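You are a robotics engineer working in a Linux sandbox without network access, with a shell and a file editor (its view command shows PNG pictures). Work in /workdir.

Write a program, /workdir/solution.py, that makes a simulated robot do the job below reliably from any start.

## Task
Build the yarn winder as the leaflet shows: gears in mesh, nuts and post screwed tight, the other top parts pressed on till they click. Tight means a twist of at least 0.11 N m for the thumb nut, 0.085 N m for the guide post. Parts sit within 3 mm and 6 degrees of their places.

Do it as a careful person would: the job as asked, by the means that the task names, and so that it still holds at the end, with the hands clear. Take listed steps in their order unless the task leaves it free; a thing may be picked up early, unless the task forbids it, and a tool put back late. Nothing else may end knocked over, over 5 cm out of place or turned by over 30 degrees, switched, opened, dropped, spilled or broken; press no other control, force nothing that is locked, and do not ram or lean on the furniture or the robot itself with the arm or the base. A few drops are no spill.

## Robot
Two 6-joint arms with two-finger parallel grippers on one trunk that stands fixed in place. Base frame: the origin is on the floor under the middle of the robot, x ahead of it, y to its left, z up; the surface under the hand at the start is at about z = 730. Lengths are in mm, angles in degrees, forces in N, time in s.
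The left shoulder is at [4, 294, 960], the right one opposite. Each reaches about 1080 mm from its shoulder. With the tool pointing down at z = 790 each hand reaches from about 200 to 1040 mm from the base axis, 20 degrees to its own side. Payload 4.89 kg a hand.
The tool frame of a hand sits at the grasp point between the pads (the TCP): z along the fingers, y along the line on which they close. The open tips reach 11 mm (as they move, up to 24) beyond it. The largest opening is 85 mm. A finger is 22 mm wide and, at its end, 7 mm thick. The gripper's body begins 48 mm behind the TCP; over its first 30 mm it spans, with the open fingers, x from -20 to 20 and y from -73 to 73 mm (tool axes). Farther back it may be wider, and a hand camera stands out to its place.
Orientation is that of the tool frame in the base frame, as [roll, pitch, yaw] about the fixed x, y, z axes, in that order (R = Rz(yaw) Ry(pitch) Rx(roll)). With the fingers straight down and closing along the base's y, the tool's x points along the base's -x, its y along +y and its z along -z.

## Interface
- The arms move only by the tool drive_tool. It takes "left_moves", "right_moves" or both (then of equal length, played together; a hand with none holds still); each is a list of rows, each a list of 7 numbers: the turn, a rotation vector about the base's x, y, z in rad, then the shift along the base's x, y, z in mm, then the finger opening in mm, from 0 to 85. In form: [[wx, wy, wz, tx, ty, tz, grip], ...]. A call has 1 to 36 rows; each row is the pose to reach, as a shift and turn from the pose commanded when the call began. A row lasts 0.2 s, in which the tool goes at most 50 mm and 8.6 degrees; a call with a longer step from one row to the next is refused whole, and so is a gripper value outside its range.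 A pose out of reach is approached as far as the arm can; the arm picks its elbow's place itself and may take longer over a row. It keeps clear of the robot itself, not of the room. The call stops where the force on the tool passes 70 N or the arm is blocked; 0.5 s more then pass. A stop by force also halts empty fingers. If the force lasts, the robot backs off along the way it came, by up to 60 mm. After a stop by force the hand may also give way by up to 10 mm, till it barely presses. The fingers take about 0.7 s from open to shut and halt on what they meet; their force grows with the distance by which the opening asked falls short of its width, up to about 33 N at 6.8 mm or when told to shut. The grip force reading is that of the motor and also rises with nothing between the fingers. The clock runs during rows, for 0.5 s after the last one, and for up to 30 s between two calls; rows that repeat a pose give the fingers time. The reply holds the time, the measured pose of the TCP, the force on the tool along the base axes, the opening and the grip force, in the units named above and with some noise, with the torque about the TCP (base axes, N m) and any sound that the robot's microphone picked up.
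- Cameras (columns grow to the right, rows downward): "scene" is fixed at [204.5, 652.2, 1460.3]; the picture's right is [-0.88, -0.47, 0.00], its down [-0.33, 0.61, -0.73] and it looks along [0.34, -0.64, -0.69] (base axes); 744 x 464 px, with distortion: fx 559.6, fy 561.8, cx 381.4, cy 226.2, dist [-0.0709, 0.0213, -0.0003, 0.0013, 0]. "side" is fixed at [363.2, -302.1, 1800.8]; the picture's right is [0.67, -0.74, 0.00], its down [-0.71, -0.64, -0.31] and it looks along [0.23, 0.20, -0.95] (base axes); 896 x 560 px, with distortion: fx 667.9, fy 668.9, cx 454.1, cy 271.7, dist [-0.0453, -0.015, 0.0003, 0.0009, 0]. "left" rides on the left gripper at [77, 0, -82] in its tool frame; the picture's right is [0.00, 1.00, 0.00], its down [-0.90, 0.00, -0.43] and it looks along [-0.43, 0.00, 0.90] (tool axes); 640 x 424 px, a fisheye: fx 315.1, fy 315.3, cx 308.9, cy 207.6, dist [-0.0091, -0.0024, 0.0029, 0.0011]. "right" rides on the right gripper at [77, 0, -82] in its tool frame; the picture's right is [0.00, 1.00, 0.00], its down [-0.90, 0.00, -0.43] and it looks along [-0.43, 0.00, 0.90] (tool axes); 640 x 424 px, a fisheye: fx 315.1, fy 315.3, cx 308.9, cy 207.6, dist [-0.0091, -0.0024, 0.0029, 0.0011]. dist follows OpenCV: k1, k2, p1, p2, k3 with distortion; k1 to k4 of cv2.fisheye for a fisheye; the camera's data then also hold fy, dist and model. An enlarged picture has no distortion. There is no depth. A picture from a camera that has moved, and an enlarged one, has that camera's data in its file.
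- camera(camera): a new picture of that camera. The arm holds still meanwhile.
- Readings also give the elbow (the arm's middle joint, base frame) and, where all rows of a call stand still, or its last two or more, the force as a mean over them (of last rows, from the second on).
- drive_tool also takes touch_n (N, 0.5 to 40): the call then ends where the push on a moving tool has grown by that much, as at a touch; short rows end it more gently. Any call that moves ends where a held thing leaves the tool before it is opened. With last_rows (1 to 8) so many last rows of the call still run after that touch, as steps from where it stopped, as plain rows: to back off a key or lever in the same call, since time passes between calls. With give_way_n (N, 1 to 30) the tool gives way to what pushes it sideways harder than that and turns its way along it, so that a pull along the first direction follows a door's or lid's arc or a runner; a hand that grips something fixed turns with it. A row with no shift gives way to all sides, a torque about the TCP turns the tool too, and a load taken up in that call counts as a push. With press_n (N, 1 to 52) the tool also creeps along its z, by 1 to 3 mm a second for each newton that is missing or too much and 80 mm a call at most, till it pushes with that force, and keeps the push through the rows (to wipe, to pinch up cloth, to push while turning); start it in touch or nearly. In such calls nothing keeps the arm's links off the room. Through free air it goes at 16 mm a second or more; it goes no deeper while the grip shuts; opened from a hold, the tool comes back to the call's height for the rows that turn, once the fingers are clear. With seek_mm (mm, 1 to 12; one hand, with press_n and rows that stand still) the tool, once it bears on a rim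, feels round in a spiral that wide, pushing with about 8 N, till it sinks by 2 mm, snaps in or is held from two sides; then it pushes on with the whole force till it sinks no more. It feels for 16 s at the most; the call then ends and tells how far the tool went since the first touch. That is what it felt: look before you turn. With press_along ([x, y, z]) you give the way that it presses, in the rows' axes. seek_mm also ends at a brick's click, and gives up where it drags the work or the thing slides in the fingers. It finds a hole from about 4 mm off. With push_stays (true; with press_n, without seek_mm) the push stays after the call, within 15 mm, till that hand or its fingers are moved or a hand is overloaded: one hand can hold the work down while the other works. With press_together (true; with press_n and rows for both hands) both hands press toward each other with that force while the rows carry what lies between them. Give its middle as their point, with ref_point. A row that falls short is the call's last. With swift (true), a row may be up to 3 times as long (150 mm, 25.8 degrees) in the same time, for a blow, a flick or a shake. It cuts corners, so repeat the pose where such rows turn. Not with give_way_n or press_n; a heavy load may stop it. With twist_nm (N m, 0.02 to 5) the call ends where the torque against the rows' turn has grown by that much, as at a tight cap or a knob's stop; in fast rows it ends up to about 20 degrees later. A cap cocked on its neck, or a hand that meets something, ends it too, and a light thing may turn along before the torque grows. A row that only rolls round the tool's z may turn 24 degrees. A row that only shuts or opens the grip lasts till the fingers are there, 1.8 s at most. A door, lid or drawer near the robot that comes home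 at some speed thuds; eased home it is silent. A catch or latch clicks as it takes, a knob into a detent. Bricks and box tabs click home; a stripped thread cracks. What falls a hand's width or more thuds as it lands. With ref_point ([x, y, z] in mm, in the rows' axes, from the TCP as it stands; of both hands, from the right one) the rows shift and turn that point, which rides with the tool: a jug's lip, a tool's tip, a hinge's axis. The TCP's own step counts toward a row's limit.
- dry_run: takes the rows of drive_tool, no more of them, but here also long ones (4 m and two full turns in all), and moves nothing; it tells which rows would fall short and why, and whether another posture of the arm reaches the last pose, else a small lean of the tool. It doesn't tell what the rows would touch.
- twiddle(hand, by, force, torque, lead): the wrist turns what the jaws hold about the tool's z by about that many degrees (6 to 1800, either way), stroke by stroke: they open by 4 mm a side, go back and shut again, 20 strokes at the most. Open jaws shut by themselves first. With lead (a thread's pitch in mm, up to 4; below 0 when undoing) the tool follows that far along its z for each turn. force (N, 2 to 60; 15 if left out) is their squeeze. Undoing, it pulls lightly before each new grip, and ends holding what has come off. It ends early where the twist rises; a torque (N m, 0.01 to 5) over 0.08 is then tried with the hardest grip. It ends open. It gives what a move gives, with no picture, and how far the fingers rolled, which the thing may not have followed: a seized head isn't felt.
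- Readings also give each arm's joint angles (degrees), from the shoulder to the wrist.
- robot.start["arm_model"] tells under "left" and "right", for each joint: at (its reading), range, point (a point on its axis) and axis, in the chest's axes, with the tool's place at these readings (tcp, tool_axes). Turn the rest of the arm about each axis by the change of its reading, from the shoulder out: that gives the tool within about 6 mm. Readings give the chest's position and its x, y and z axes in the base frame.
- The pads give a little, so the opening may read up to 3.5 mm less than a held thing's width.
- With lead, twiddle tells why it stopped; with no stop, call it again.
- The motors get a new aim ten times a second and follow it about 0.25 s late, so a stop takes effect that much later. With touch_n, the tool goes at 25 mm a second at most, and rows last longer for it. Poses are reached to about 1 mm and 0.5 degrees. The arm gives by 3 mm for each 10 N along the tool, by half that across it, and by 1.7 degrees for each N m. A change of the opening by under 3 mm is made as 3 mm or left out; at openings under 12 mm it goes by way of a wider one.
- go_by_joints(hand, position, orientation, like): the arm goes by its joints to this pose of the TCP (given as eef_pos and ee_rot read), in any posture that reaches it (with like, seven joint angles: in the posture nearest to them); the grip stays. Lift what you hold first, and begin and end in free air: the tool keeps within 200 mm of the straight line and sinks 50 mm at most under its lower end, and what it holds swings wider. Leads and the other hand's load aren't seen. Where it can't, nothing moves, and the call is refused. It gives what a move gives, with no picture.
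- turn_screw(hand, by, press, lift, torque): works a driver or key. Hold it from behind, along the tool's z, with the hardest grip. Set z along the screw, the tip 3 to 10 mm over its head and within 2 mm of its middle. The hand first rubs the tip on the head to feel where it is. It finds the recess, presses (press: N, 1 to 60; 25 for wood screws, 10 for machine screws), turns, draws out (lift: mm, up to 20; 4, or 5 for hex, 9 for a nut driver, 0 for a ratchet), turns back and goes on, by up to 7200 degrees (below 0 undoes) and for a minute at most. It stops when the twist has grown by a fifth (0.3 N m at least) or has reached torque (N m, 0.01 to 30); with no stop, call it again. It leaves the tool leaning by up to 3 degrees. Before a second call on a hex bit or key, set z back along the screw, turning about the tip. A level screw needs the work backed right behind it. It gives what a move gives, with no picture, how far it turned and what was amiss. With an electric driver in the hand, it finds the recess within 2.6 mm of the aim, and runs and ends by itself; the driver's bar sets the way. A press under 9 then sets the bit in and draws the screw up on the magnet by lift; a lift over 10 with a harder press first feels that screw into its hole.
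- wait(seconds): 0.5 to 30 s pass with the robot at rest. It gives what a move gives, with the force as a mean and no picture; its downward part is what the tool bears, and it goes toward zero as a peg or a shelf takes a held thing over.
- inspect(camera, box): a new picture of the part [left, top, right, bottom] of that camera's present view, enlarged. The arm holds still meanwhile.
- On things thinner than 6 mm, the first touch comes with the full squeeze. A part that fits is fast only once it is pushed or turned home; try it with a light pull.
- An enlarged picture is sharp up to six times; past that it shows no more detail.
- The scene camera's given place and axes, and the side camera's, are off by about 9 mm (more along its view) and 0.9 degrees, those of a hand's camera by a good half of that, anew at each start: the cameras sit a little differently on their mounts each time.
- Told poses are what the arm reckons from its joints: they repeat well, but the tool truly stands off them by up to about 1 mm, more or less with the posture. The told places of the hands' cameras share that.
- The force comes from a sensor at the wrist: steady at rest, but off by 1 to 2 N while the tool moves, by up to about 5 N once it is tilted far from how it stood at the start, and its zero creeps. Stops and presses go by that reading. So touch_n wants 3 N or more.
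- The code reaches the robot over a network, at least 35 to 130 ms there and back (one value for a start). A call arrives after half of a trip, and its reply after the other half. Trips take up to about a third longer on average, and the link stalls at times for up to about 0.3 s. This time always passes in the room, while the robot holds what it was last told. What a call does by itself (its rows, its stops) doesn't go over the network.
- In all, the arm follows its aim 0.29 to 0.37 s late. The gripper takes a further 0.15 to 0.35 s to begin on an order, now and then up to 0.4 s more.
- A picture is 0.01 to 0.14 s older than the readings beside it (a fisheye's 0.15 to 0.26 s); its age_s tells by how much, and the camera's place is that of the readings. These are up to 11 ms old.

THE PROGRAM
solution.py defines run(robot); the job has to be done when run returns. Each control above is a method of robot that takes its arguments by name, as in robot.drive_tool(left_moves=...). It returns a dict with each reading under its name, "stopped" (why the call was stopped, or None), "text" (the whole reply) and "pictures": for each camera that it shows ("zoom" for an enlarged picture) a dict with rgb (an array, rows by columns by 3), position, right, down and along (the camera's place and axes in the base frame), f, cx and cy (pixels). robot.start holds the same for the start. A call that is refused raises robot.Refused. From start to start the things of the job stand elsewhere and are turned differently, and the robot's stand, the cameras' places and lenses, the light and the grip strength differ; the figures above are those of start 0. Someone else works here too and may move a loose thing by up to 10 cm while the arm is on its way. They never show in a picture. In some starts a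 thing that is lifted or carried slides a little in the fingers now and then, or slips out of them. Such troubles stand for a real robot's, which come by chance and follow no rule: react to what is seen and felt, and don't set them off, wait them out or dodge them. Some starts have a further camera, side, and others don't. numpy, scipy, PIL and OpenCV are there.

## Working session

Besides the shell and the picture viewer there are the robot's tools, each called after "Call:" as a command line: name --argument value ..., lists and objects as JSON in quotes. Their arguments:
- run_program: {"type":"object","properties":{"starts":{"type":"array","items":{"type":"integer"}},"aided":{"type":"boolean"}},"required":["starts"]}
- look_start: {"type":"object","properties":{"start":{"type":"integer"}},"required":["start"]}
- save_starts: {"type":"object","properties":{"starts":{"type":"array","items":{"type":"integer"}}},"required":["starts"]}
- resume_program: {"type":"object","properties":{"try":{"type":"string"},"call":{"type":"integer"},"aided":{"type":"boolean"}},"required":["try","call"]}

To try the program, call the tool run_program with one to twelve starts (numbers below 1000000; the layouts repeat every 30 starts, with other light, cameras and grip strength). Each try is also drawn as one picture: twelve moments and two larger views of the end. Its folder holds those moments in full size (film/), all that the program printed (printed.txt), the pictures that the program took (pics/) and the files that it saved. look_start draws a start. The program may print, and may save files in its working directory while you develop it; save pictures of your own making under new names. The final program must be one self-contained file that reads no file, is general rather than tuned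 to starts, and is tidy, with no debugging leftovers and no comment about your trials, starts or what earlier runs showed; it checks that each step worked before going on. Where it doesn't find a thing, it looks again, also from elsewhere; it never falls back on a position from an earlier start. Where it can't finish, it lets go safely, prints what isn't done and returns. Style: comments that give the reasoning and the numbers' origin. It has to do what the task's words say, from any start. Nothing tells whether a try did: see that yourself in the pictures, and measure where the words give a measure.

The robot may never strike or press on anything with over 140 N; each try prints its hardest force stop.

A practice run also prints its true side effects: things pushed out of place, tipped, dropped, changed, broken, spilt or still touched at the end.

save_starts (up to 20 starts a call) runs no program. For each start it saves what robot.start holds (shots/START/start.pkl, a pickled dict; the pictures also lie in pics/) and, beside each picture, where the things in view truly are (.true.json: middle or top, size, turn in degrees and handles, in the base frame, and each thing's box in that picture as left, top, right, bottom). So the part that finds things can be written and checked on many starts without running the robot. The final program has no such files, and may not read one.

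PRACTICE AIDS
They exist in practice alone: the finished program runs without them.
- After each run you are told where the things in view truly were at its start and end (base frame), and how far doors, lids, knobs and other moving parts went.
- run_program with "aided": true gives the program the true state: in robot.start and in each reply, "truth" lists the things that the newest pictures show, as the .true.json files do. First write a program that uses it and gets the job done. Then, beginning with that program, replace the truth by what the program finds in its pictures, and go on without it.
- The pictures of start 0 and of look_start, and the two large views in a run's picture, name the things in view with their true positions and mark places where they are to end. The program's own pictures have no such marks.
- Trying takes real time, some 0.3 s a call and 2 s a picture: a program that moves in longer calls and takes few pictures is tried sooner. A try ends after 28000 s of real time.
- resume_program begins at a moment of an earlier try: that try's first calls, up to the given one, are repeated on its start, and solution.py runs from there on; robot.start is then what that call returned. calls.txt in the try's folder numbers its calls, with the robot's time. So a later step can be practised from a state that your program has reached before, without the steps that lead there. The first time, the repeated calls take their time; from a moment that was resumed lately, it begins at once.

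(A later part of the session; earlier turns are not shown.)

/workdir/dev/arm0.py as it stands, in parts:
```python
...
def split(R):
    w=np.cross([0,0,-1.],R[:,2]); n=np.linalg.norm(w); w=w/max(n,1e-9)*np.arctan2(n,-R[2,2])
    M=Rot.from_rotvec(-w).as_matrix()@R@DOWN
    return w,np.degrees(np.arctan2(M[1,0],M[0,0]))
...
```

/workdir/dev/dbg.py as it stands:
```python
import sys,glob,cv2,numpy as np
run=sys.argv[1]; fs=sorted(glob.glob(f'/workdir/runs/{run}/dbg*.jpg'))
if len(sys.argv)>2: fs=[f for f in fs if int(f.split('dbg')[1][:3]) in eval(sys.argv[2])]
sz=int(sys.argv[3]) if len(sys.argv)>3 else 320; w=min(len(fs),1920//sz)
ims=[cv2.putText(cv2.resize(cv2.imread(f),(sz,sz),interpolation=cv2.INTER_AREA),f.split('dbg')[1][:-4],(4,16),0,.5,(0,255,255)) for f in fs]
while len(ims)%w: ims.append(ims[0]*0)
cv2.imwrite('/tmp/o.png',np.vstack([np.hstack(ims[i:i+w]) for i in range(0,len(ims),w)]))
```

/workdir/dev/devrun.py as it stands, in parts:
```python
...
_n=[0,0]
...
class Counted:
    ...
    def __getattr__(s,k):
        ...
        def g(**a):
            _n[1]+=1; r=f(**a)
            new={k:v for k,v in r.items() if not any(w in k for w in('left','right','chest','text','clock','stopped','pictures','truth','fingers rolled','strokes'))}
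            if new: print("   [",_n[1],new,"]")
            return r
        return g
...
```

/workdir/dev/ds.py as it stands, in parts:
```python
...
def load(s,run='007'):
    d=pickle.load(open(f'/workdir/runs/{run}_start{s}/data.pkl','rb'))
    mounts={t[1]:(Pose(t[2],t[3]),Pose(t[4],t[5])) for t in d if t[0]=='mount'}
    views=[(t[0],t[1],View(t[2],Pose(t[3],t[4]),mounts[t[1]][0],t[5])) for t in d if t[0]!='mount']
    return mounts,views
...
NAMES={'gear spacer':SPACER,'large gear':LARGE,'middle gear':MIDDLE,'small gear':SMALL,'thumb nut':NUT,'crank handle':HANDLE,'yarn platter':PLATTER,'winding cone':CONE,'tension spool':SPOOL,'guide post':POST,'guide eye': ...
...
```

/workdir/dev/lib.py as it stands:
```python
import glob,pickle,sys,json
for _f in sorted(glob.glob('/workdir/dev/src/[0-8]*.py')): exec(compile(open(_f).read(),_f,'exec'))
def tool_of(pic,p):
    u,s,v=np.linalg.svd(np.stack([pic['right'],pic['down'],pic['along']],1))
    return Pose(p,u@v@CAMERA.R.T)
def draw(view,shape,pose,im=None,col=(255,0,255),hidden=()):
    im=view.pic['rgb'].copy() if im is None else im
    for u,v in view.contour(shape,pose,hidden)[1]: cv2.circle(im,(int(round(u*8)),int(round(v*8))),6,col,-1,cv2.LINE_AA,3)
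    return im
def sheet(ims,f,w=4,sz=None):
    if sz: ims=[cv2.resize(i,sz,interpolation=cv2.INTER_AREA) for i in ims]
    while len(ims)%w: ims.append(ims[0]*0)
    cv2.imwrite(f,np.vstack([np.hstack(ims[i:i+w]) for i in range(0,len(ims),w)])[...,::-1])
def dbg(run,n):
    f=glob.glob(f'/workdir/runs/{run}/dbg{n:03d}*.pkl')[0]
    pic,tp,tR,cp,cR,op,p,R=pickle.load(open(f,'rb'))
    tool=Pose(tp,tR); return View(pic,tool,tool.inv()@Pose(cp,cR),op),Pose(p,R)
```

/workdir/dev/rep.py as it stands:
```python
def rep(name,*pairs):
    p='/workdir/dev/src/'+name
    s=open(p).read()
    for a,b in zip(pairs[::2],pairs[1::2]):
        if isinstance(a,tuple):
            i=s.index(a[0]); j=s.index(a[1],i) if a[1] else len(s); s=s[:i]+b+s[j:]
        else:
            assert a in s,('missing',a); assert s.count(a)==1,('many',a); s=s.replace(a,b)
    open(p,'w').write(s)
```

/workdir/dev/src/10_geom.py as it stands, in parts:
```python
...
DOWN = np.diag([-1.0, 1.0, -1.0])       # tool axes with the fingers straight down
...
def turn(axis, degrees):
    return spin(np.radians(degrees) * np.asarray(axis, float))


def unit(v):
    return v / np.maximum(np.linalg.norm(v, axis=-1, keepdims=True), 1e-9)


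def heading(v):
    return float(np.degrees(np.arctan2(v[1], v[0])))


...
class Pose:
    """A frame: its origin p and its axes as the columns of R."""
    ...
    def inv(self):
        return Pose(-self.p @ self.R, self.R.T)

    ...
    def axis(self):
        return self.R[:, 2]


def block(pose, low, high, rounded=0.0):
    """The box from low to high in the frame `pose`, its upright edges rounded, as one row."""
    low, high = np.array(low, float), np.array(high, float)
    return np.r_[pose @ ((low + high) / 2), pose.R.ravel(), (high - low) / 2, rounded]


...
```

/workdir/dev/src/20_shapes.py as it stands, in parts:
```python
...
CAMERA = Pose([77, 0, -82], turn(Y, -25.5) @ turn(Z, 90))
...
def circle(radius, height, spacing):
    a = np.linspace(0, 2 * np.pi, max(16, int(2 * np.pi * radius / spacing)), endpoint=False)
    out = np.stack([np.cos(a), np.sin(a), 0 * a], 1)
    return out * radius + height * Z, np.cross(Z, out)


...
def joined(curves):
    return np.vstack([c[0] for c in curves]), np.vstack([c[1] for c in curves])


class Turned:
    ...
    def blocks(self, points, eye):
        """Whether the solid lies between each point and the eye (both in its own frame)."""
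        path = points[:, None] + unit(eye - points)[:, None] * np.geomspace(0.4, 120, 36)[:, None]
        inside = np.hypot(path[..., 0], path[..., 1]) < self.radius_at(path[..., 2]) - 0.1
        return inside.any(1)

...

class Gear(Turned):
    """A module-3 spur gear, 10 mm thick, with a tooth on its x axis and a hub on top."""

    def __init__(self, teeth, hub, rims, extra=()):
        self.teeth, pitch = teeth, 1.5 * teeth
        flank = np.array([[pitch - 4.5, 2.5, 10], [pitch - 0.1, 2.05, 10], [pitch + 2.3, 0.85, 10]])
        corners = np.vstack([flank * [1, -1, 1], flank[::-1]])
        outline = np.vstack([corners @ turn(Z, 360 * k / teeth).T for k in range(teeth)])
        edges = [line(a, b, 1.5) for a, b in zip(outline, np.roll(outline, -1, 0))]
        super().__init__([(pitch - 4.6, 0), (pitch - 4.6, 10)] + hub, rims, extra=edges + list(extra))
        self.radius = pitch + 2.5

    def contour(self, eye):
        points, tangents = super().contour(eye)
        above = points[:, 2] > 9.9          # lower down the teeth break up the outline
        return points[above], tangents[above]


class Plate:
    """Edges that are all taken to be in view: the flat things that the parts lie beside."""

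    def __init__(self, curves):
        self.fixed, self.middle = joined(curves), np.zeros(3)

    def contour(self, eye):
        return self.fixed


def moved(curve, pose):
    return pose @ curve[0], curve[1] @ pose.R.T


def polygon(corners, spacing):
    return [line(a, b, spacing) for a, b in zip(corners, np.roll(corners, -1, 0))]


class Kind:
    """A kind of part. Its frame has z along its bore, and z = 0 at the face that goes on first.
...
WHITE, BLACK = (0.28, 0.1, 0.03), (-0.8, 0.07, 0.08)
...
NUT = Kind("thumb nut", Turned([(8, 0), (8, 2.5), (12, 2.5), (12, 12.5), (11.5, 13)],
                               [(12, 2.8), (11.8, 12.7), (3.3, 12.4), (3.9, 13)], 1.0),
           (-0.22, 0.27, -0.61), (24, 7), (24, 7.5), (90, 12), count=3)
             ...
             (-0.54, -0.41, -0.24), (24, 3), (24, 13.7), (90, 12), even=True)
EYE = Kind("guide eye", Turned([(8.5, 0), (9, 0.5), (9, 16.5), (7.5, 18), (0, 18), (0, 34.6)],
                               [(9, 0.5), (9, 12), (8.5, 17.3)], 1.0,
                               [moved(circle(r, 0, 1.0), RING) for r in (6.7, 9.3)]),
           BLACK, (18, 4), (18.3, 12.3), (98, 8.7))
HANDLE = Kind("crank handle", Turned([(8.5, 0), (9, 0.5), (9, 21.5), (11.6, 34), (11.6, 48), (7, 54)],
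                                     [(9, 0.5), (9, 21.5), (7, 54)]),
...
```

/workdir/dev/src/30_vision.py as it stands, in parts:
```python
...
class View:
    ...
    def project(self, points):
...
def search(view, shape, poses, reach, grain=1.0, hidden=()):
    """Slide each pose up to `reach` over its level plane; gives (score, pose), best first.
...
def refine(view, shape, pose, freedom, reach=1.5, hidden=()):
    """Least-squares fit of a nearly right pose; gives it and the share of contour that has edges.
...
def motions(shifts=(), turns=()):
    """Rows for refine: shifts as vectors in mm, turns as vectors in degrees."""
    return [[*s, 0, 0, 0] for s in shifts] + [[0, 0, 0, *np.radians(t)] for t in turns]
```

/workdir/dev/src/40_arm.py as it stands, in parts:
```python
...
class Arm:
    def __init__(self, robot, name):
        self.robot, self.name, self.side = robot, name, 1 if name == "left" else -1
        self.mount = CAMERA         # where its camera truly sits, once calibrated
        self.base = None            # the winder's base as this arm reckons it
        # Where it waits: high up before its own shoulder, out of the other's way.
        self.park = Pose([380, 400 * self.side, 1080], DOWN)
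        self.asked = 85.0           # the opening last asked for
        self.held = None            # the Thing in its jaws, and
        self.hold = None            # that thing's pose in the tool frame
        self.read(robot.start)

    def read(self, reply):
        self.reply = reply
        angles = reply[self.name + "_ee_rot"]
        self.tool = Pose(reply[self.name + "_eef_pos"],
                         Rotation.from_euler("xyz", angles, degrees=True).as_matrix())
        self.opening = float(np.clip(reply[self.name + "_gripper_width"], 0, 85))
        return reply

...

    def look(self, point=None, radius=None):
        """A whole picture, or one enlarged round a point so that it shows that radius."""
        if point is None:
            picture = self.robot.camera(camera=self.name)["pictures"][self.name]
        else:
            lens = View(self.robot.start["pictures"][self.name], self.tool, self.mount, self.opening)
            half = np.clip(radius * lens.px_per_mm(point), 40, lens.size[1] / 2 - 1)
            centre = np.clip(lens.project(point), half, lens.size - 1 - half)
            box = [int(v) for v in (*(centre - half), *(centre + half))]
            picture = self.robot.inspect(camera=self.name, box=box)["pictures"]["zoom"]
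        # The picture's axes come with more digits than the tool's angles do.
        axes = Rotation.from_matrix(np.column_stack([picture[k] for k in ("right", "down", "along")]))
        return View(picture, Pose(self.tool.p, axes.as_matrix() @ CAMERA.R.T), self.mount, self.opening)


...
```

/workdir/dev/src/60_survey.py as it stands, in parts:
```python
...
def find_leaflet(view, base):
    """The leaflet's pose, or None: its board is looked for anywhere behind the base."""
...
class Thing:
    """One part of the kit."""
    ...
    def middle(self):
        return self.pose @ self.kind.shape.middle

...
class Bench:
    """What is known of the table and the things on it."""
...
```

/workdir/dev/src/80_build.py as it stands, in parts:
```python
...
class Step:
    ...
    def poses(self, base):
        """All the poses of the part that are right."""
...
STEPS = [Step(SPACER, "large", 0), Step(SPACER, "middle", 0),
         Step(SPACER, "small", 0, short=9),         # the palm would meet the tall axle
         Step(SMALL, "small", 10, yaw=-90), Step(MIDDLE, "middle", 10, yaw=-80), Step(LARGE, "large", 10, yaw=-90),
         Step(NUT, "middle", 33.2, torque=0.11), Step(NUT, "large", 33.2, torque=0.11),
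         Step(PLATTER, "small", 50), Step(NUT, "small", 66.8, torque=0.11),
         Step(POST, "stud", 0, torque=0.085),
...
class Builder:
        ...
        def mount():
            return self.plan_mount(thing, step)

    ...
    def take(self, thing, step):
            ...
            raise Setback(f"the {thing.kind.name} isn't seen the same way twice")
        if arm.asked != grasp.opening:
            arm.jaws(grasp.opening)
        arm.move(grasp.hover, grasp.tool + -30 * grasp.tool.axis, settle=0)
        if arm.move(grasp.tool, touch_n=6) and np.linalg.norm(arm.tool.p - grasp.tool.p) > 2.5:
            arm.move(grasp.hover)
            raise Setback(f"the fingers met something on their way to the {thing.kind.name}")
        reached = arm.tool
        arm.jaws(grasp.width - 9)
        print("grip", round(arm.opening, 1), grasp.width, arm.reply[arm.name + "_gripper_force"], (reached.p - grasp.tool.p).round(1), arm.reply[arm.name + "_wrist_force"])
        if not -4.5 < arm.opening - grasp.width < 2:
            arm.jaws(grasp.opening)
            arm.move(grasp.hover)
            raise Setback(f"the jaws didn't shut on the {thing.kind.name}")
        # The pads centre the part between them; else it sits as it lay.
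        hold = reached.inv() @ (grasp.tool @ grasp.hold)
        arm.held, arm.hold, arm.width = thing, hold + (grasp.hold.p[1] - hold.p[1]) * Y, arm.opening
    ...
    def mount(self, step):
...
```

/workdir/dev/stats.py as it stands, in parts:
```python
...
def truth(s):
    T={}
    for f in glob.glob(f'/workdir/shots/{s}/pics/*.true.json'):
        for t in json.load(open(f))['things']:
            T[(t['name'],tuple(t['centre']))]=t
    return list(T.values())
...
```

```bash
cd /workdir; grep -v "same\|== check" runs/014_start0/printed.txt | cut -c1-200
```

```text
   [ 168 {'taken': ''} ]
   [ 169 {'taken': ''} ]
   [ 171 {'5.97 times; it has an f, cx and cy of its own': ''} ]
locate thumb nut [501.1 -11.8 737.4] 0.51 0.67
plan mount right 30 0 38 [620. -32. 784.]
   [ 174 {'5.23 times; it has an f, cx and cy of its own': ''} ]
locate thumb nut [501.1 -11.6 737.4] 0.52 0.66
plan mount right 30 0 38 [620. -32. 784.]
grip 23.6 24 32.7 [-0.2  0.3 -0.3] [-0.3, -0.2, 0.4]
   [ 179 {'5.25 times; it has an f, cx and cy of its own': ''} ]
hold thumb nut 0.74 [-1.58 -0.01  1.99] [-0.  -0.1  0. ] 23.6
   [ 181 {'5.35 times; it has an f, cx and cy of its own': ''} ]
hold thumb nut 0.77 [ 0.03 -0.   -0.14] [-0.  -0.1  0. ] 23.6
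put on thumb nut on the middle right [1.03 0.61 4.07] True [-0.1, -0.2, 1.0] [0.06, -0.04, 0.02]
twiddle [-1.18 -0.43  2.37] 1090.0 None [ 0.3 -0.3  0. ]
twiddle [-2.12 -0.88  1.37] 900.0 None [-0.2 -0.7  0. ]
twiddle [-0.1  -2.05  1.39] 135.0 the twist at the wrist rose to the torque asked for [-0.3 -0.6  0. ]
   [ 191 {'5.69 times; it has an f, cx and cy of its own': ''} ]
locate thumb nut [582.9 300.8 736.4] 0.54 0.68
plan mount left 0 0 38 [ 620. -104.  783.]
   [ 194 {'4.95 times; it has an f, cx and cy of its own': ''} ]
locate thumb nut [582.5 300.6 736.4] 0.51 0.66
plan mount left 0 0 38 [ 620. -104.  783.]
grip 23.2 24 31.7 [-0.4  0.1 -0.3] [0.5, 0.2, -0.3]
   [ 199 {'4.86 times; it has an f, cx and cy of its own': ''} ]
hold thumb nut 0.52 [-1.48  0.63  1.86] [ 0.   0.1 -0. ] 23.2
   [ 201 {'4.95 times; it has an f, cx and cy of its own': ''} ]
hold thumb nut 0.4 [-0.15  0.23 -0.15] [0. 0. 0.] 23.2
put on thumb nut on the large left [ 1.06 -0.33  4.13] True [0.9, 0.5, -0.1] [-0.16, 0.12, 0.01]
twiddle [-1.01 -2.11  1.64] 1020.0 None [ 0.2  0.5 -0. ]
twiddle [-0.85 -1.74 -1.26] 900.0 None [ 0.1  0.5 -0. ]
twiddle [ 0.92  1.57 -1.59] 228.0 the twist at the wrist rose to the torque asked for [-0.3  0.4  0. ]
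   [ 210 {'3.02 times; it has an f, cx and cy of its own': ''} ]
locate platter [605.1 194.6 738.1] 0.87 0.66
plan mount left 345 0 49.8 [620.  14. 800.]
   [ 213 {'2.49 times; it has an f, cx and cy of its own': ''} ]
locate platter [605.5 194.4 738.1] 0.65 0.55
plan mount left 345 0 49.8 [620.  14. 800.]
grip 35.9 35.8 32.3 [ 0.2  0.1 -0.2] [0.8, 0.0, -0.7]
   [ 218 {'1.78 times; it has an f, cx and cy of its own': ''} ]
hold platter 0.59 [ 0.09  0.65 -0.22] [-0.  -0.3  0. ] 35.9
   [ 220 {'1.77 times; it has an f, cx and cy of its own': ''} ]
hold platter 0.58 [-0.01  0.62  0.  ] [-0.  -0.1  0. ] 35.9
put on platter on the small left [-0.45 -0.14  1.86] True [0.9, 1.1, -0.9] [-0.21, 0.12, 0.02]
seek [0.75 0.36 2.06] stopped in row 2 (left hand): it sank and bears again, or is held from two sides; the commanded pose is now the measured one
   [ 227 {'5.73 times; it has an f, cx and cy of its own': ''} ]
locate thumb nut [618.2 397.4 736.4] 0.48 0.63
plan mount left 300 0 38 [620.  14. 817.]
   [ 230 {'4.91 times; it has an f, cx and cy of its own': ''} ]
locate thumb nut [618.2 397.4 736.4] 0.39 0.57
plan mount left 300 0 38 [620.  14. 817.]
grip 23.9 24 27.9 [-0.5  0.4 -0.1] [0.7, 0.4, -0.1]
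   [ 235 {'4.85 times; it has an f, cx and cy of its own': ''} ]
hold thumb nut 0.38 [ 0.94  0.15 -0.1 ] [ 0.  0. -0.] 23.9
   [ 237 {'4.87 times; it has an f, cx and cy of its own': ''} ]
hold thumb nut 0.38 [ 0.01 -0.01  0.04] [-0. -0.  0.] 23.9
put on thumb nut on the small left [-0.33 -0.22  6.72] True [0.4, 0.8, 0.5] [-0.11, 0.07, 0.01]
twiddle [ 0.1  -0.3   5.02] 1050.0 None [ 0.8 -0.4  0. ]
twiddle [-0.1  -0.06  2.22] 900.0 None [ 1.  -0.4  0. ]
twiddle [-0.43  0.36  1.82] 209.0 the twist at the wrist rose to the torque asked for [ 1.  0. -0.]
   [ 246 {'3.04 times; it has an f, cx and cy of its own': ''} ]
locate guide post [749.1 134.9 740. ] 0.68 0.58
plan stand left 180 58 32 [455.  34. 730.]
   [ 249 {'2.55 times; it has an f, cx and cy of its own': ''} ]
locate guide post [748.  135.6 740. ] 0.65 0.61
plan stand left 180 58 32 [455.  34. 730.]
grip 18.1 18 24.5 [-0.  -0.3 -1.2] [0.1, -0.4, -1.5]
   [ 254 {'1.84 times; it has an f, cx and cy of its own': ''} ]
hold guide post 0.53 [-0.87  0.63  2.33] [ 0.   0.1 -0. ] 18.1
   [ 256 {'1.89 times; it has an f, cx and cy of its own': ''} ]
hold guide post 0.58 [ 0.13  0.75 -0.19] [-0.  -0.1 -0. ] 18.1
set down [-0.2 -0.1 -0.7] True [1.2, 0.6, 3.2]
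   [ 262 {'3.04 times; it has an f, cx and cy of its own': ''} ]
locate guide post [454.6  34.  770.4] 0.51 0.56
plan mount left 330 0 32 [590. 103. 750.]
   [ 265 {'2.55 times; it has an f, cx and cy of its own': ''} ]
locate guide post [454.7  34.1 770.4] 0.57 0.55
plan mount left 330 0 32 [590. 103. 750.]
grip 18.1 18 22.7 [-0.4  0.2  0.2] [1.5, 0.3, -0.4]
   [ 270 {'1.89 times; it has an f, cx and cy of its own': ''} ]
hold guide post 0.62 [ 0.21  0.41 -0.03] [-0.  -0.1 -0. ] 18.1
   [ 272 {'1.89 times; it has an f, cx and cy of its own': ''} ]
hold guide post 0.56 [ 0.32  0.65 -0.17] [ 0.   0.1 -0. ] 18.1
put on guide post on the stud left [-0.48 -0.13  3.68] True [1.3, 0.3, -0.7] [-0.07, 0.16, 0.0]
twiddle [ 0.48 -0.28  0.98] 1060.0 None [-0.2 -0.1  0. ]
twiddle [ 0.1  -0.44  0.98] 9.0 the twist at the wrist rose to the torque asked for [ 0.2 -0.4  0. ]
   [ 281 {'5.48 times; it has an f, cx and cy of its own': ''} ]
locate tension spool [ 919.4 -282.6  742.9] 0.69 0.42
SETBACK no way to take the tension spool
   [ 283 {'5.48 times; it has an f, cx and cy of its own': ''} ]
locate tension spool [ 919.5 -282.4  742.9] 0.67 0.42
SETBACK no way to take the tension spool
   [ 285 {'5.53 times; it has an f, cx and cy of its own': ''} ]
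locate tension spool [ 919.2 -282.8  742.9] 0.67 0.44
SETBACK no way to take the tension spool
   [ 287 {'5.48 times; it has an f, cx and cy of its own': ''} ]
locate tension spool [ 919.6 -282.6  742.9] 0.67 0.42
SETBACK no way to take the tension spool
   [ 290 {'4.96 times; it has an f, cx and cy of its own': ''} ]
locate guide eye [817.6 295.2 738.6] 0.41 0.46
plan stand left 180 58 32.3 [455.  74. 730.]
   [ 293 {'4.13 times; it has an f, cx and cy of its own': ''} ]
locate guide eye [815.4 296.2 738.6] 0.39 0.51
plan stand left 180 58 32.3 [455.  74. 730.]
grip 19.2 18.3 26.7 [-0.4  0.2  0.6] [-0.4, -1.2, -3.3]
   [ 298 {'3.77 times; it has an f, cx and cy of its own': ''} ]
hold guide eye 0.39 [ 2.51 -0.16 -1.89] [-0.2  0.1  0.1] 19.2
   [ 301 {'3.65 times; it has an f, cx and cy of its own': ''} ]
hold guide eye 0.38 [-0.66  0.12 -1.08] [-0.2  0.   0.1] 18.1
set down [ 0.5 -0.   6.2] True [1.1, 0.3, 0.9]
   [ 307 {'4.96 times; it has an f, cx and cy of its own': ''} ]
locate guide eye [455.2  76.3 747.3] 0.46 0.51
plan mount left 255 0 32 [590. 103. 821.]
   [ 310 {'3.93 times; it has an f, cx and cy of its own': ''} ]
locate guide eye [455.2  76.4 747.2] 0.42 0.45
plan mount left 270 0 32 [590. 103. 821.]
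grip 17.7 18 23.3 [-0.3 -0.1  0.3] [1.1, -0.5, -0.2]
   [ 315 {'3.39 times; it has an f, cx and cy of its own': ''} ]
hold guide eye 0.36 [0.78 0.22 0.01] [-0. -0. -0.] 17.7
   [ 317 {'3.38 times; it has an f, cx and cy of its own': ''} ]
hold guide eye 0.37 [0.18 0.15 0.13] [ 0.  -0.   0.3] 17.7
put on guide eye on the stud left [-0.09  0.09  0.26] False [0.6, 0.2, 3.6] [0.01, 0.16, 0.02]
   [ 320 {'heard': 'snap'} ]
press 15 [-0.43 -0.01 -1.05] None [-1.6, -0.9, 14.9]
press 25 [-0.39 -0.85 -7.15] None [-1.7, 1.3, 23.0]
press 35 [-0.34 -1.1  -7.55] None [-4.5, 2.5, 34.7]
   [ 323 {'3.41 times; it has an f, cx and cy of its own': ''} ]
hold guide eye 0.32 [ 0.37  0.12 -0.02] [ 0.  -0.   0.2] 17.7
SETBACK no free way for the hand
SETBACK no free way for the hand
SETBACK no free way for the hand
SETBACK no free way for the hand
SETBACK no free way for the hand
SETBACK no free way for the hand
SETBACK no free way for the hand
SETBACK no free way for the hand
```

```bash
cd /workdir && python3 dev/dbg.py 014_start0 "range(1,30)" 380; python3 - <<'EOF'
s=open('/workdir/dev/devrun.py').read()
i=s.index("            new={k:v"); j=s.index("            return r",i)
s=s[:i]+"            if r.get('heard'): print('   [',_n[1],'heard',r['heard'],']')\n"+s[j:]
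open('/workdir/dev/devrun.py','w').write(s)
EOF
ls runs/014_start0/film; grep -n "checkpoint" runs/014_start0/printed.txt
```

```text
00_262s.png
01_277s.png
02_409s.png
03_434s.png
04_458s.png
05_587s.png
06_621s.png
07_740s.png
08_803s.png
09_847s.png
10_998s.png
11_1047s.png
17:== checkpoint put call 183 cpu 2
21:== checkpoint thumb nut on the middle call 188 cpu 2
36:== checkpoint put call 203 cpu 3
40:== checkpoint thumb nut on the large call 208 cpu 3
56:== checkpoint put call 223 cpu 5
57:== checkpoint platter on the small call 225 cpu 5
72:== checkpoint put call 239 cpu 6
76:== checkpoint thumb nut on the small call 244 cpu 6
105:== checkpoint put call 274 cpu 9
108:== checkpoint guide post on the stud call 278 cpu 9
121:== checkpoint tension spool on the pin call 287 cpu 11
150:== checkpoint put call 319 cpu 15
158:== checkpoint guide eye on the stud call 325 cpu 15
163:== checkpoint winding cone on the small call 325 cpu 16
168:== checkpoint crank handle on the crank call 325 cpu 17
```

View /tmp/o.png

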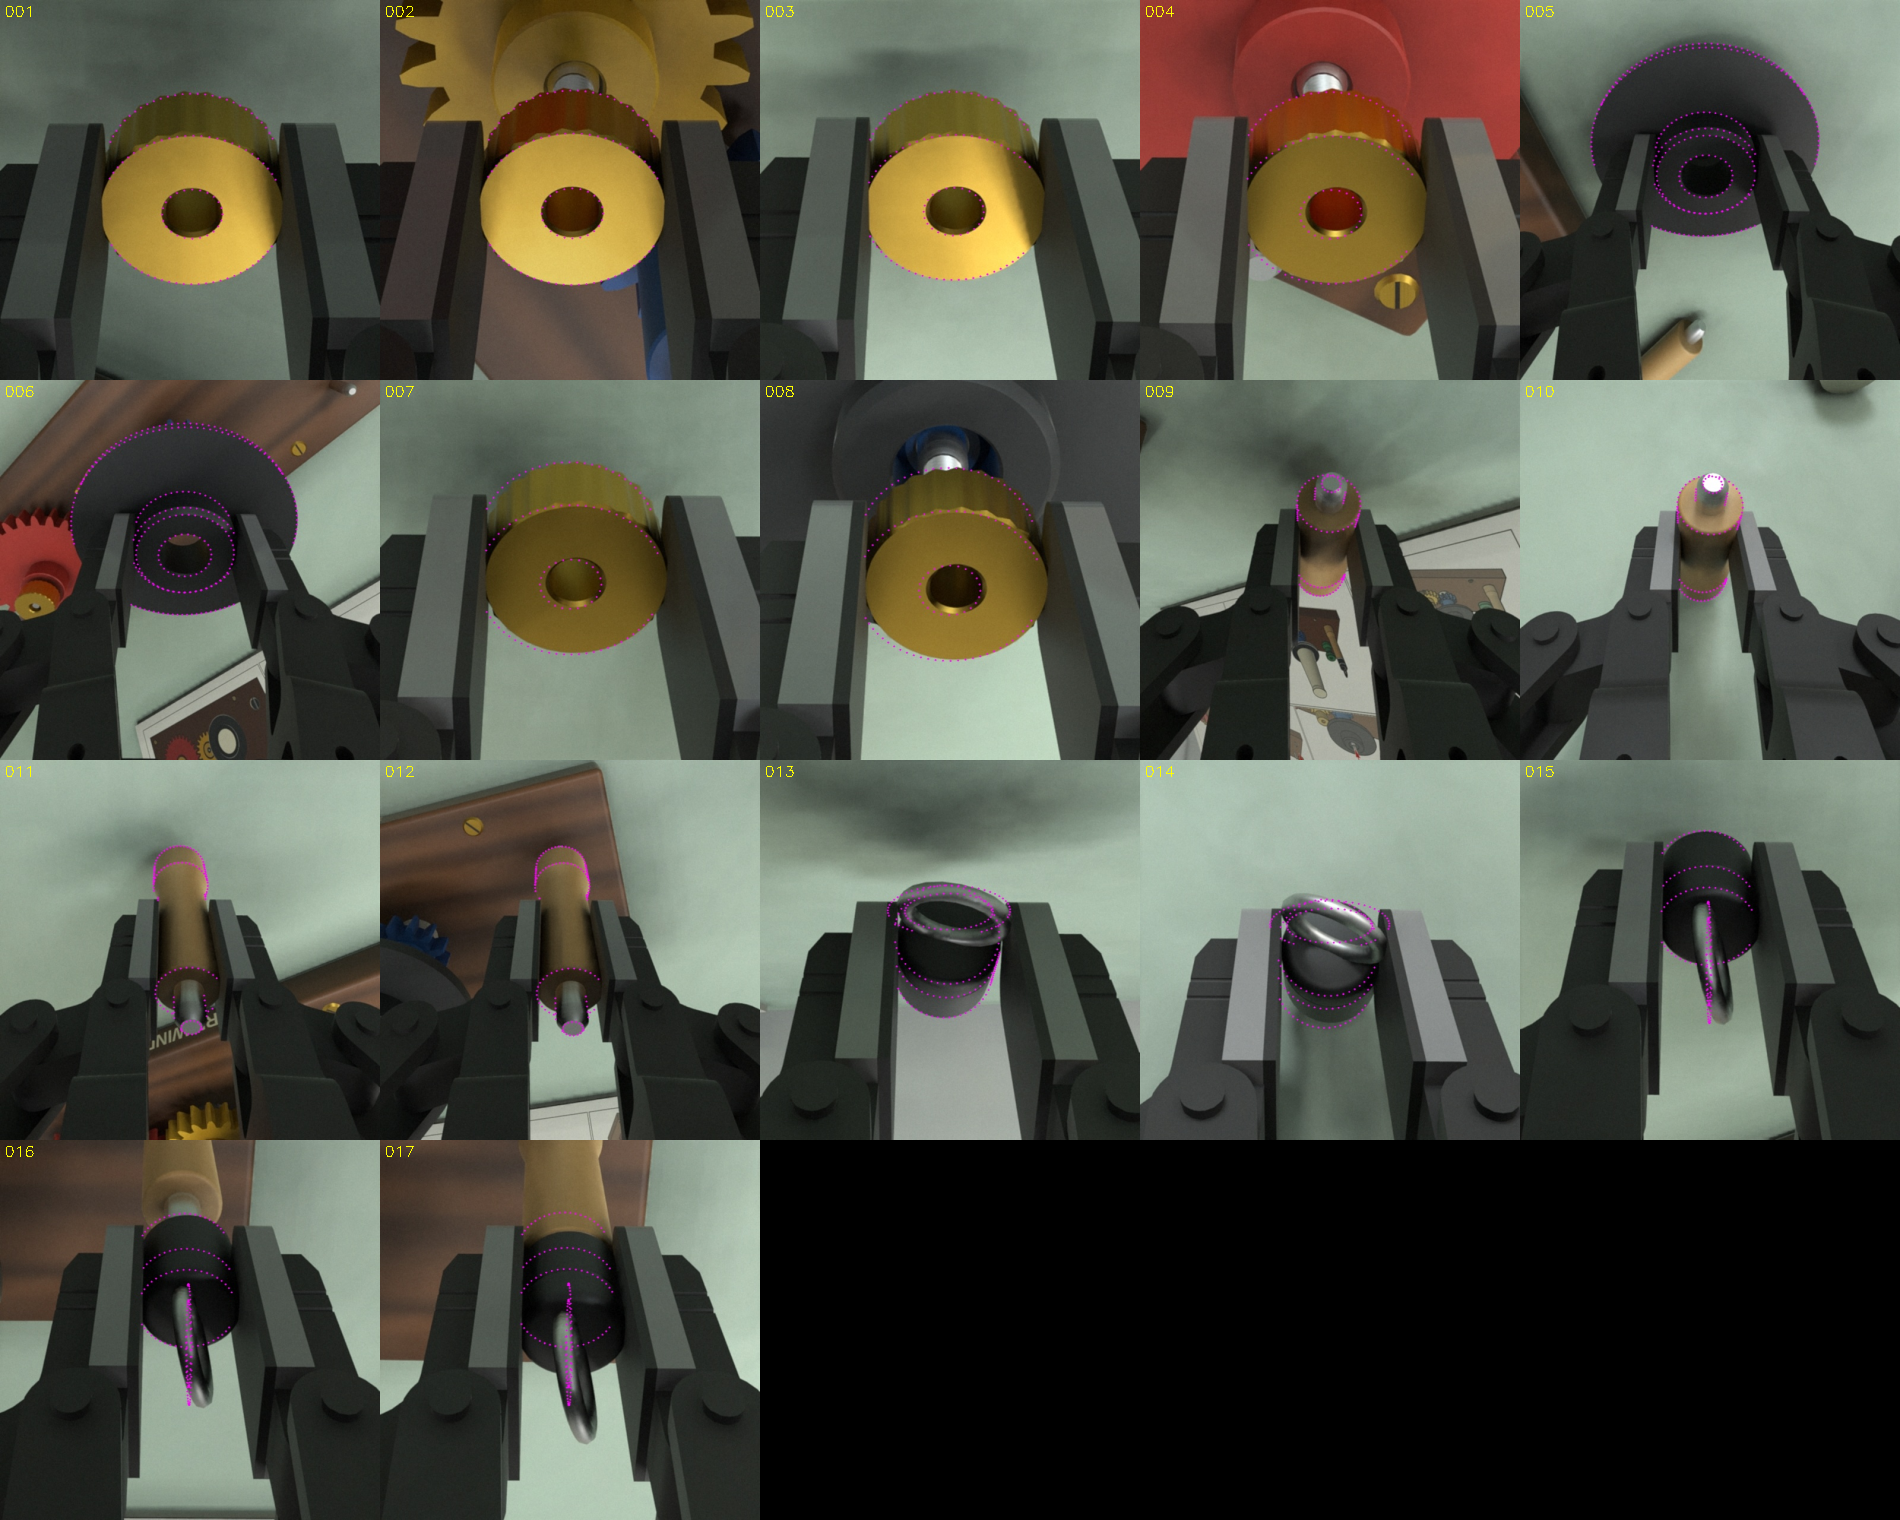

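```bash
cd /workdir
cat > /tmp/p.py <<'EOF'
exec(open('dev/rep.py').read())
rep('20_shapes.py',
'class Plate:','''class Eye(Turned):
    """A cap with a ring of round wire on top; the ring is open along the x axis."""

    def __init__(self, profile, rims, height, ring, wire):
        super().__init__(profile, rims, 1.0)
        self.wire, self.core = wire, moved(circle(ring, 0, 0.8), Pose(height * Z, turn(Y, 90)))

    def contour(self, eye):
        core, tangents = self.core
        aside = self.wire * unit(np.cross(tangents, eye - core))
        wire, tangents = np.vstack([core + aside, core - aside]), np.vstack([tangents, tangents])
        seen = ~self.blocks(wire, eye)
        return joined([super().contour(eye), (wire[seen], tangents[seen])])


class Plate:''',
('class Gear(Turned):','    """A module'),'''def moved(curve, pose):
    return pose @ curve[0], curve[1] @ pose.R.T


class Gear(Turned):
''',
('def moved(curve, pose):\n    return pose @ curve[0], curve[1] @ pose.R.T\n\n\ndef polygon','(corners'),'def polygon',
('RING = ','WHITE'),'',
('EYE = Kind','HANDLE = '),'''EYE = Kind("guide eye", Eye([(8.5, 0), (9, 0.5), (9, 16.5), (7.5, 18), (0, 18), (0, 35.6)],
                            [(9, 0.5), (8.7, 17.0)], 26, 8, 1.6),
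           BLACK, (18, 4), (18.3, 12.3), (98, 8.7))
''')
EOF
python3 /tmp/p.py
cat > /tmp/t.py <<'EOF'
exec(open('/workdir/dev/lib.py').read())
ims=[]
k=EYE
for n,yaw in ((13,12),(14,25),(15,15),(17,15)):
    v,pose=dbg('014_start0',n)
    if n==17: pose=pose+6.5*Z
    best=search(v,k.shape,[pose@Pose([0,0,0],turn(Z,a)) for a in range(-40,41,4)],2.5,0.3)[0]
    x,y,z=v.tool.R.T
    p2,sup=refine(v,k.shape,best[1],motions([1*x,0.5*y,1*z],[2*y,4*pose.axis]),0.6)
    print(n,best[0],sup,(p2.p-pose.p)@v.tool.R,heading((pose.inv()@p2).R[:,0]))
    im=(255*(v.pic['rgb']/255.)**0.5).astype(np.uint8)
    c=v.project(p2@k.shape.middle).astype(int); im=cv2.resize(im,None,fx=2,fy=2)
    for u,w in v.contour(k.shape,p2)[1]: cv2.circle(im,(int(round(u*2+.5)),int(round(w*2+.5))),1,(255,255,0),-1)
    ims.append(im[c[1]*2-400:c[1]*2+400,c[0]*2-235:c[0]*2+235])
sheet(ims,'/tmp/o.png',4)
EOF
python3 /tmp/t.py
```

```text
13 0.3928226590937445 0.42659867549209557 [-0.69330113 -0.11044062  0.86406421] -13.73734339041323
14 0.3173801680545798 0.43408053634116545 [-0.47660737  1.07574563 -0.42083019] -18.74676947974101
15 0.4205030443681204 0.4954843169106923 [-0.18954899  0.64231081  0.07975856] 9.641975219273593
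17 0.3969712545971573 0.5066562713930922 [ 0.23065083  0.75982102 -0.20277797] 13.917708126520534
```

View /tmp/o.png

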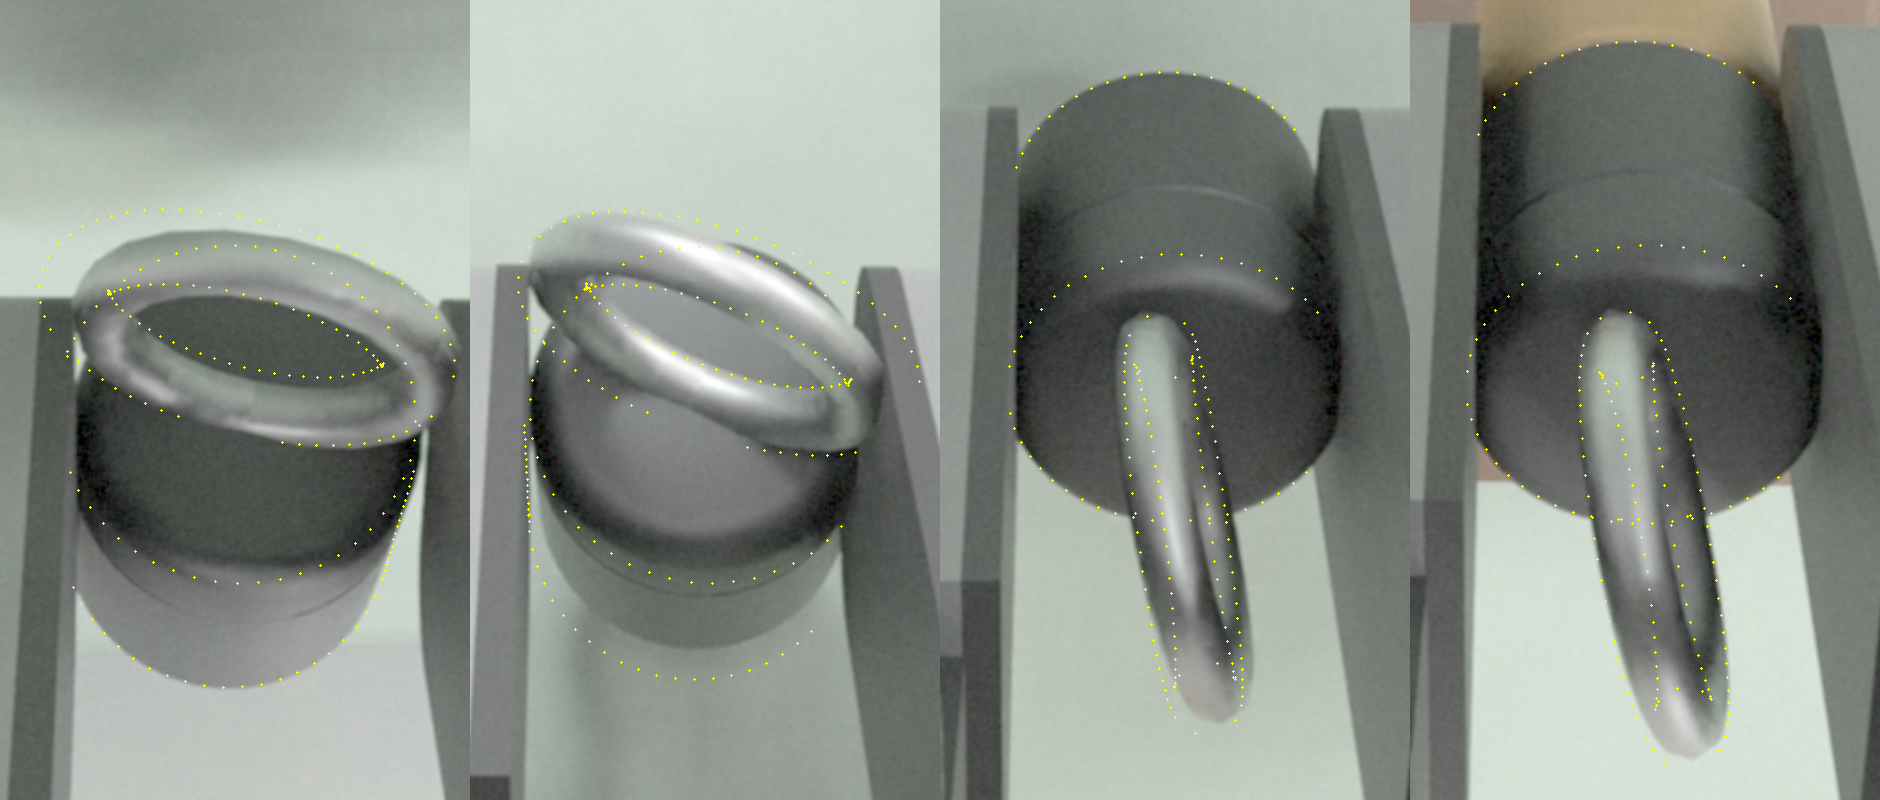

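```bash
cd /workdir && cat dev/stats.py | head -30; python3 - <<'EOF'
import sys; sys.path.insert(0,'dev')
from stats import truth
for s in range(20):
    t=truth(s)
    items=t if isinstance(t,list) else list(t.values())
    print(s,[(i['name'].split()[-1],[int(v) for v in i['centre'][:2]],int(i['yaw']),i['tilt']) for i in items if i['name'] in('tension spool','guide eye','yarn winder leaflet','winding cone')])
EOF
```

```text
import json,glob,pickle,numpy as np,collections
def truth(s):
    T={}
    for f in glob.glob(f'/workdir/shots/{s}/pics/*.true.json'):
        for t in json.load(open(f))['things']:
            T[(t['name'],tuple(t['centre']))]=t
    return list(T.values())
if __name__=="__main__":
    D=collections.defaultdict(list)
    for s in range(20):
        for t in truth(s): D[t['name']].append((s,t))
    for n,v in D.items():
        c=np.array([t['centre'] for s,t in v])
        print(n,len(v),c.min(0),c.max(0),set(tuple(t['size']) for s,t in v),collections.Counter(t['tilt'] for s,t in v), set(k for s,t in v for k in t)-{'name','centre','size','yaw','tilt','foot_top_z','box'})
    for n in ['yarn winder leaflet','crank handle','winding cone','tension spool','guide post','guide eye']:
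        print(n,' '.join(f"{s}:({t['centre'][0]:.0f},{t['centre'][1]:.0f},{t['yaw']:.0f})" for s,t in D[n]))
0 [('cone', [450, 225], -55, 94), ('spool', [920, -283], -139, 90), ('eye', [817, 295], -145, 98), ('leaflet', [917, -32], -90, 0)]
1 [('cone', [507, 234], 140, 94), ('spool', [571, -365], -67, 90), ('eye', [622, 216], 7, 98)]
2 [('cone', [529, 119], 47, 94), ('spool', [767, -401], -110, 90), ('eye', [831, 315], 134, 98)]
3 [('cone', [659, 24], 156, 94), ('spool', [1006, -350], 84, 90), ('eye', [599, 97], -8, 98)]
4 [('cone', [878, 226], -70, 94), ('spool', [359, -369], -96, 90), ('eye', [481, 294], -108, 98)]
5 [('cone', [630, 187], 76, 94), ('spool', [865, -384], 104, 90), ('eye', [520, 69], 25, 98)]
6 [('cone', [726, -57], 0, 94), ('spool', [767, -386], 125, 90), ('eye', [430, 157], 18, 98), ('leaflet', [909, -152], -89, 0)]
7 [('cone', [424, 236], -169, 94), ('spool', [870, -418], -86, 90), ('eye', [768, -17], 73, 98)]
8 [('cone', [469, 114], 128, 94), ('spool', [762, -144], 69, 90), ('eye', [898, 312], -144, 98)]
9 [('cone', [461, 92], 176, 94), ('spool', [761, -85], 149, 90), ('eye', [756, 218], -87, 98), ('leaflet', [960, 10], -89, 0)]
10 [('cone', [737, 239], -82, 94), ('spool', [800, -166], 126, 90), ('eye', [901, 162], -6, 98)]
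11 [('cone', [738, 385], 171, 94), ('spool', [820, -415], 72, 90), ('eye', [610, 332], -152, 98)]
12 [('cone', [683, 369], 71, 94), ('spool', [464, -258], -109, 90), ('eye', [754, 383], -177, 98)]
13 [('cone', [708, 152], 25, 94), ('spool', [847, -466], 17, 90), ('eye', [492, -36], 167, 98)]
14 [('cone', [698, 222], -175, 94), ('spool', [765, -121], 138, 90), ('eye', [753, 313], 145, 98), ('leaflet', [944, 41], -92, 0)]
15 [('cone', [619, 206], -80, 94), ('spool', [738, -312], -8, 90), ('eye', [719, 356], 39, 98), ('leaflet', [934, -37], -93, 0)]
16 [('cone', [692, 147], 66, 94), ('spool', [779, -236], -124, 90), ('eye', [586, 238], 120, 98)]
17 [('cone', [696, 244], -25, 94), ('spool', [819, -194], 114, 90), ('eye', [679, 143], 51, 98)]
18 [('cone', [549, -11], -158, 94), ('spool', [735, -358], 65, 90), ('eye', [572, 170], -123, 98)]
19 [('cone', [833, 338], -59, 94), ('spool', [633, -386], 124, 90), ('eye', [672, 247], 135, 98)]
```

```bash
cd /workdir && cat > /tmp/p.py <<'EOF'
exec(open('dev/rep.py').read())
rep('20_shapes.py','(0, 18), (0, 35.6)]','(0, 18), (0, 35)]','[(9, 0.5), (8.7, 17.0)], 26, 8, 1.6)','[(9, 0.5), (8.7, 17.0)], 25.5, 8, 1.5)',
'(11.8, 12.7), (3.3, 12.4)','(11.55, 13), (3.3, 12.4)')
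EOF
python3 /tmp/p.py
cat > dev/fake.py <<'EOF'
exec(open('/workdir/dev/ds.py').read())
import time,collections
def DEBUG(*a): pass
def CHECKPOINT(*a): pass
_print=print
LOG=[]
def print(*a): LOG.append(' '.join(map(str,a)))
class FakeArm(Arm):
    def __init__(s,name):
        s.name,s.side=name,1 if name=='left' else -1
        s.mount=CAMERA; s.park=Pose([380,400*s.side,1080],DOWN); s.asked=s.opening=85.; s.held=s.hold=None; s.tool=s.park
        s.reply=collections.defaultdict(lambda:None); s.calls=0; s.sounds=['snap']; s.path=0
    def drive(s,poses,**o):
        s.calls+=1; s.tool=poses[-1]
        if not s.held: s.opening=s.asked
        return s.reply
    def jaws(s,o):
        s.asked=o; s.opening=o; s.calls+=1
    def shut_on(s,w): s.asked=w-9; s.opening=w; s.calls+=1
class Sim(Builder):
    def __init__(s,bench):
        s.arms=[FakeArm('left'),FakeArm('right')]; s.bench=bench
        for a in s.arms: a.base=bench.base
    def locate(s,arm,thing): pass
    def check_hold(s,arm,*a): pass
    def screw(s,*a): pass
    def press(s,arm,step,goal): arm.tool=goal@arm.hold.inv()
    def confirm(s,*a): pass
def layout(s,seed=0):
    """truth layout s; seed>0 re-turns parts and permutes stand offset"""
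    rng=np.random.default_rng(seed*100+s)
    T=truth(s); kit=[t for t in T if t['name'] in NAMES]
    bob=min([t['centre'] for t in T if 'bobbin' in t['name']],key=lambda c:c[0]+c[1],default=None)
    base=BASES[s] if s in BASES else np.array([bob[0]+65,bob[1]-513])
    base=Pose([*base,750])
    lf=[t for t in T if t['name']=='yarn winder leaflet']
    if s in LEAF: leaflet=LEAF[s]
    elif lf: leaflet=Pose([lf[0]['centre'][0]-96.5,lf[0]['centre'][1],730],turn(Z,lf[0]['yaw']+90))
    else: leaflet=base@Pose([200,60,-20])
    b=Bench(base,leaflet,528,396)
    for t in kit:
        k=NAMES[t['name']]; yaw=t['yaw'] if not seed else rng.uniform(-180,180)
        if t['tilt']>45: R=turn(Z,yaw)@turn(Y,k.rest[0]); p=np.r_[t['centre'][:2],730+k.rest[1]]
        else: R=turn(Z,yaw); p=np.r_[t['centre'][:2],730+k.height/2]
        b.things.append(Thing(k,Pose(p-R@k.shape.middle,R)))
    for t in T:
        if t['name'] not in NAMES and t['name']!='yarn winder leaflet':
            c=t['centre']; b.strangers.append(block(Pose([c[0],c[1],738],turn(Z,t['yaw'])),[-t['size'][0]/2,-t['size'][1]/2,-8],[t['size'][0]/2,t['size'][1]/2,max(35,t['size'][2])]))
    return b
import os
if not os.path.exists('/workdir/dev/bases.pkl'):
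    B,L={},{}
    for s in range(12):
        m,vs=load(s); B[s]=m['left'][1].p[:2]; l=find_leaflet([v for t,a,v in vs if t=='survey'][-1],m['left'][1]); L[s]=(l.p,l.R)
    pickle.dump((B,L),open('/workdir/dev/bases.pkl','wb'))
BASES,LEAF=pickle.load(open('/workdir/dev/bases.pkl','rb')); LEAF={s:Pose(*v) for s,v in LEAF.items()}
def play(s,seed=0,verbose=False):
    b=Sim(layout(s,seed)); LOG.clear(); t=time.process_time(); fails=[]
    for step in STEPS:
        if not any(t.kind is step.kind and not t.mounted for t in b.bench.things): fails.append('absent '+step.name); continue
        try: b.mount(step)
        except Setback as e:
            th=[t for t in b.bench.things if t.kind is step.kind and not t.mounted]; th=min(th,key=lambda t:np.linalg.norm(t.middle-b.bench.base.p))
            fails.append(f"{step.name}: {e} rel {(th.middle-b.bench.base.p)[:2].round()} abs {th.middle[:2].round()} dir {heading(th.pose.axis):.0f}")
            th.pose=step.poses(b.bench.base)[0]; th.mounted=True
            for a in b.arms: a.held=None; a.tool=a.park
    shifts=sum('plan shift' in l for l in LOG)//2
    _print(s,seed,'calls',sum(a.calls for a in b.arms),'shifts',shifts,'cpu',round(time.process_time()-t),fails,flush=True)
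    if verbose: _print('\n'.join(LOG))
    return b
if __name__=='__main__':
    for seed in eval(sys.argv[2]):
        for s in eval(sys.argv[1]): play(s,seed,len(sys.argv)>3)
EOF
cat > /tmp/p.py <<'EOF'
exec(open('dev/rep.py').read())
rep('40_arm.py','''    def look(self''','''    def shut_on(self, width):
        """Grip something this wide as hard as the jaws can (they are told 6.8 mm less for that)."""
        self.jaws(width - 9)

    def look(self''',
'''        self.reply = reply
''','''        self.reply = reply
        self.sounds += [reply["heard"]] if reply.get("heard") else []
''',
'''        self.read(robot.start)
''','''        self.sounds = []
        self.read(robot.start)
''')
rep('80_build.py','arm.jaws(grasp.width - 9)','arm.shut_on(grasp.width)')
EOF
python3 /tmp/p.py; python3 - <<'EOF'
import sys; sys.path.insert(0,'/workdir/dev')
from stats import truth
for s in range(20):
    T=truth(s); print(s,len([t for t in T]),sorted([t['centre'][:2] for t in T if 'bobbin' in t['name']])[:2],[ (t['name'],t['centre'][:2]) for t in T if 'leaflet' in t['name'] or 'base' in t['name']])
EOF
timeout 500 python3 dev/fake.py "range(4)" "[0]"
```

```text
0 16 [] [('yarn winder leaflet', [917.0, -32.0])]
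1 16 [[605.0, 467.0]] []
2 15 [] []
3 15 [] []
4 15 [] []
5 16 [[655.0, 417.0]] []
6 16 [] [('yarn winder leaflet', [909.0, -152.0])]
7 15 [] []
8 15 [] []
9 16 [] [('yarn winder leaflet', [960.0, 10.0])]
10 15 [] []
11 15 [] []
12 15 [] []
13 16 [[655.0, 367.0]] []
14 16 [] [('yarn winder leaflet', [944.0, 41.0])]
15 16 [] [('yarn winder leaflet', [934.0, -37.0])]
16 15 [] []
17 16 [[605.0, 467.0]] []
18 15 [] []
19 16 [[627.0, 417.0]] []
0 0 calls 236 shifts 3 cpu 15 ['tension spool on the pin: no free way for the hand rel [ 300. -237.] abs [ 920. -283.] dir -139', 'winding cone on the small: no free way for the hand rel [-165.  120.] abs [455.  74.] dir 0']
1 0 calls 294 shifts 4 cpu 17 []
2 0 calls 285 shifts 3 cpu 17 []
3 0 calls 272 shifts 4 cpu 14 ['tension spool on the pin: no way to take the tension spool rel [ 236. -202.] abs [1006. -350.] dir 84']
```

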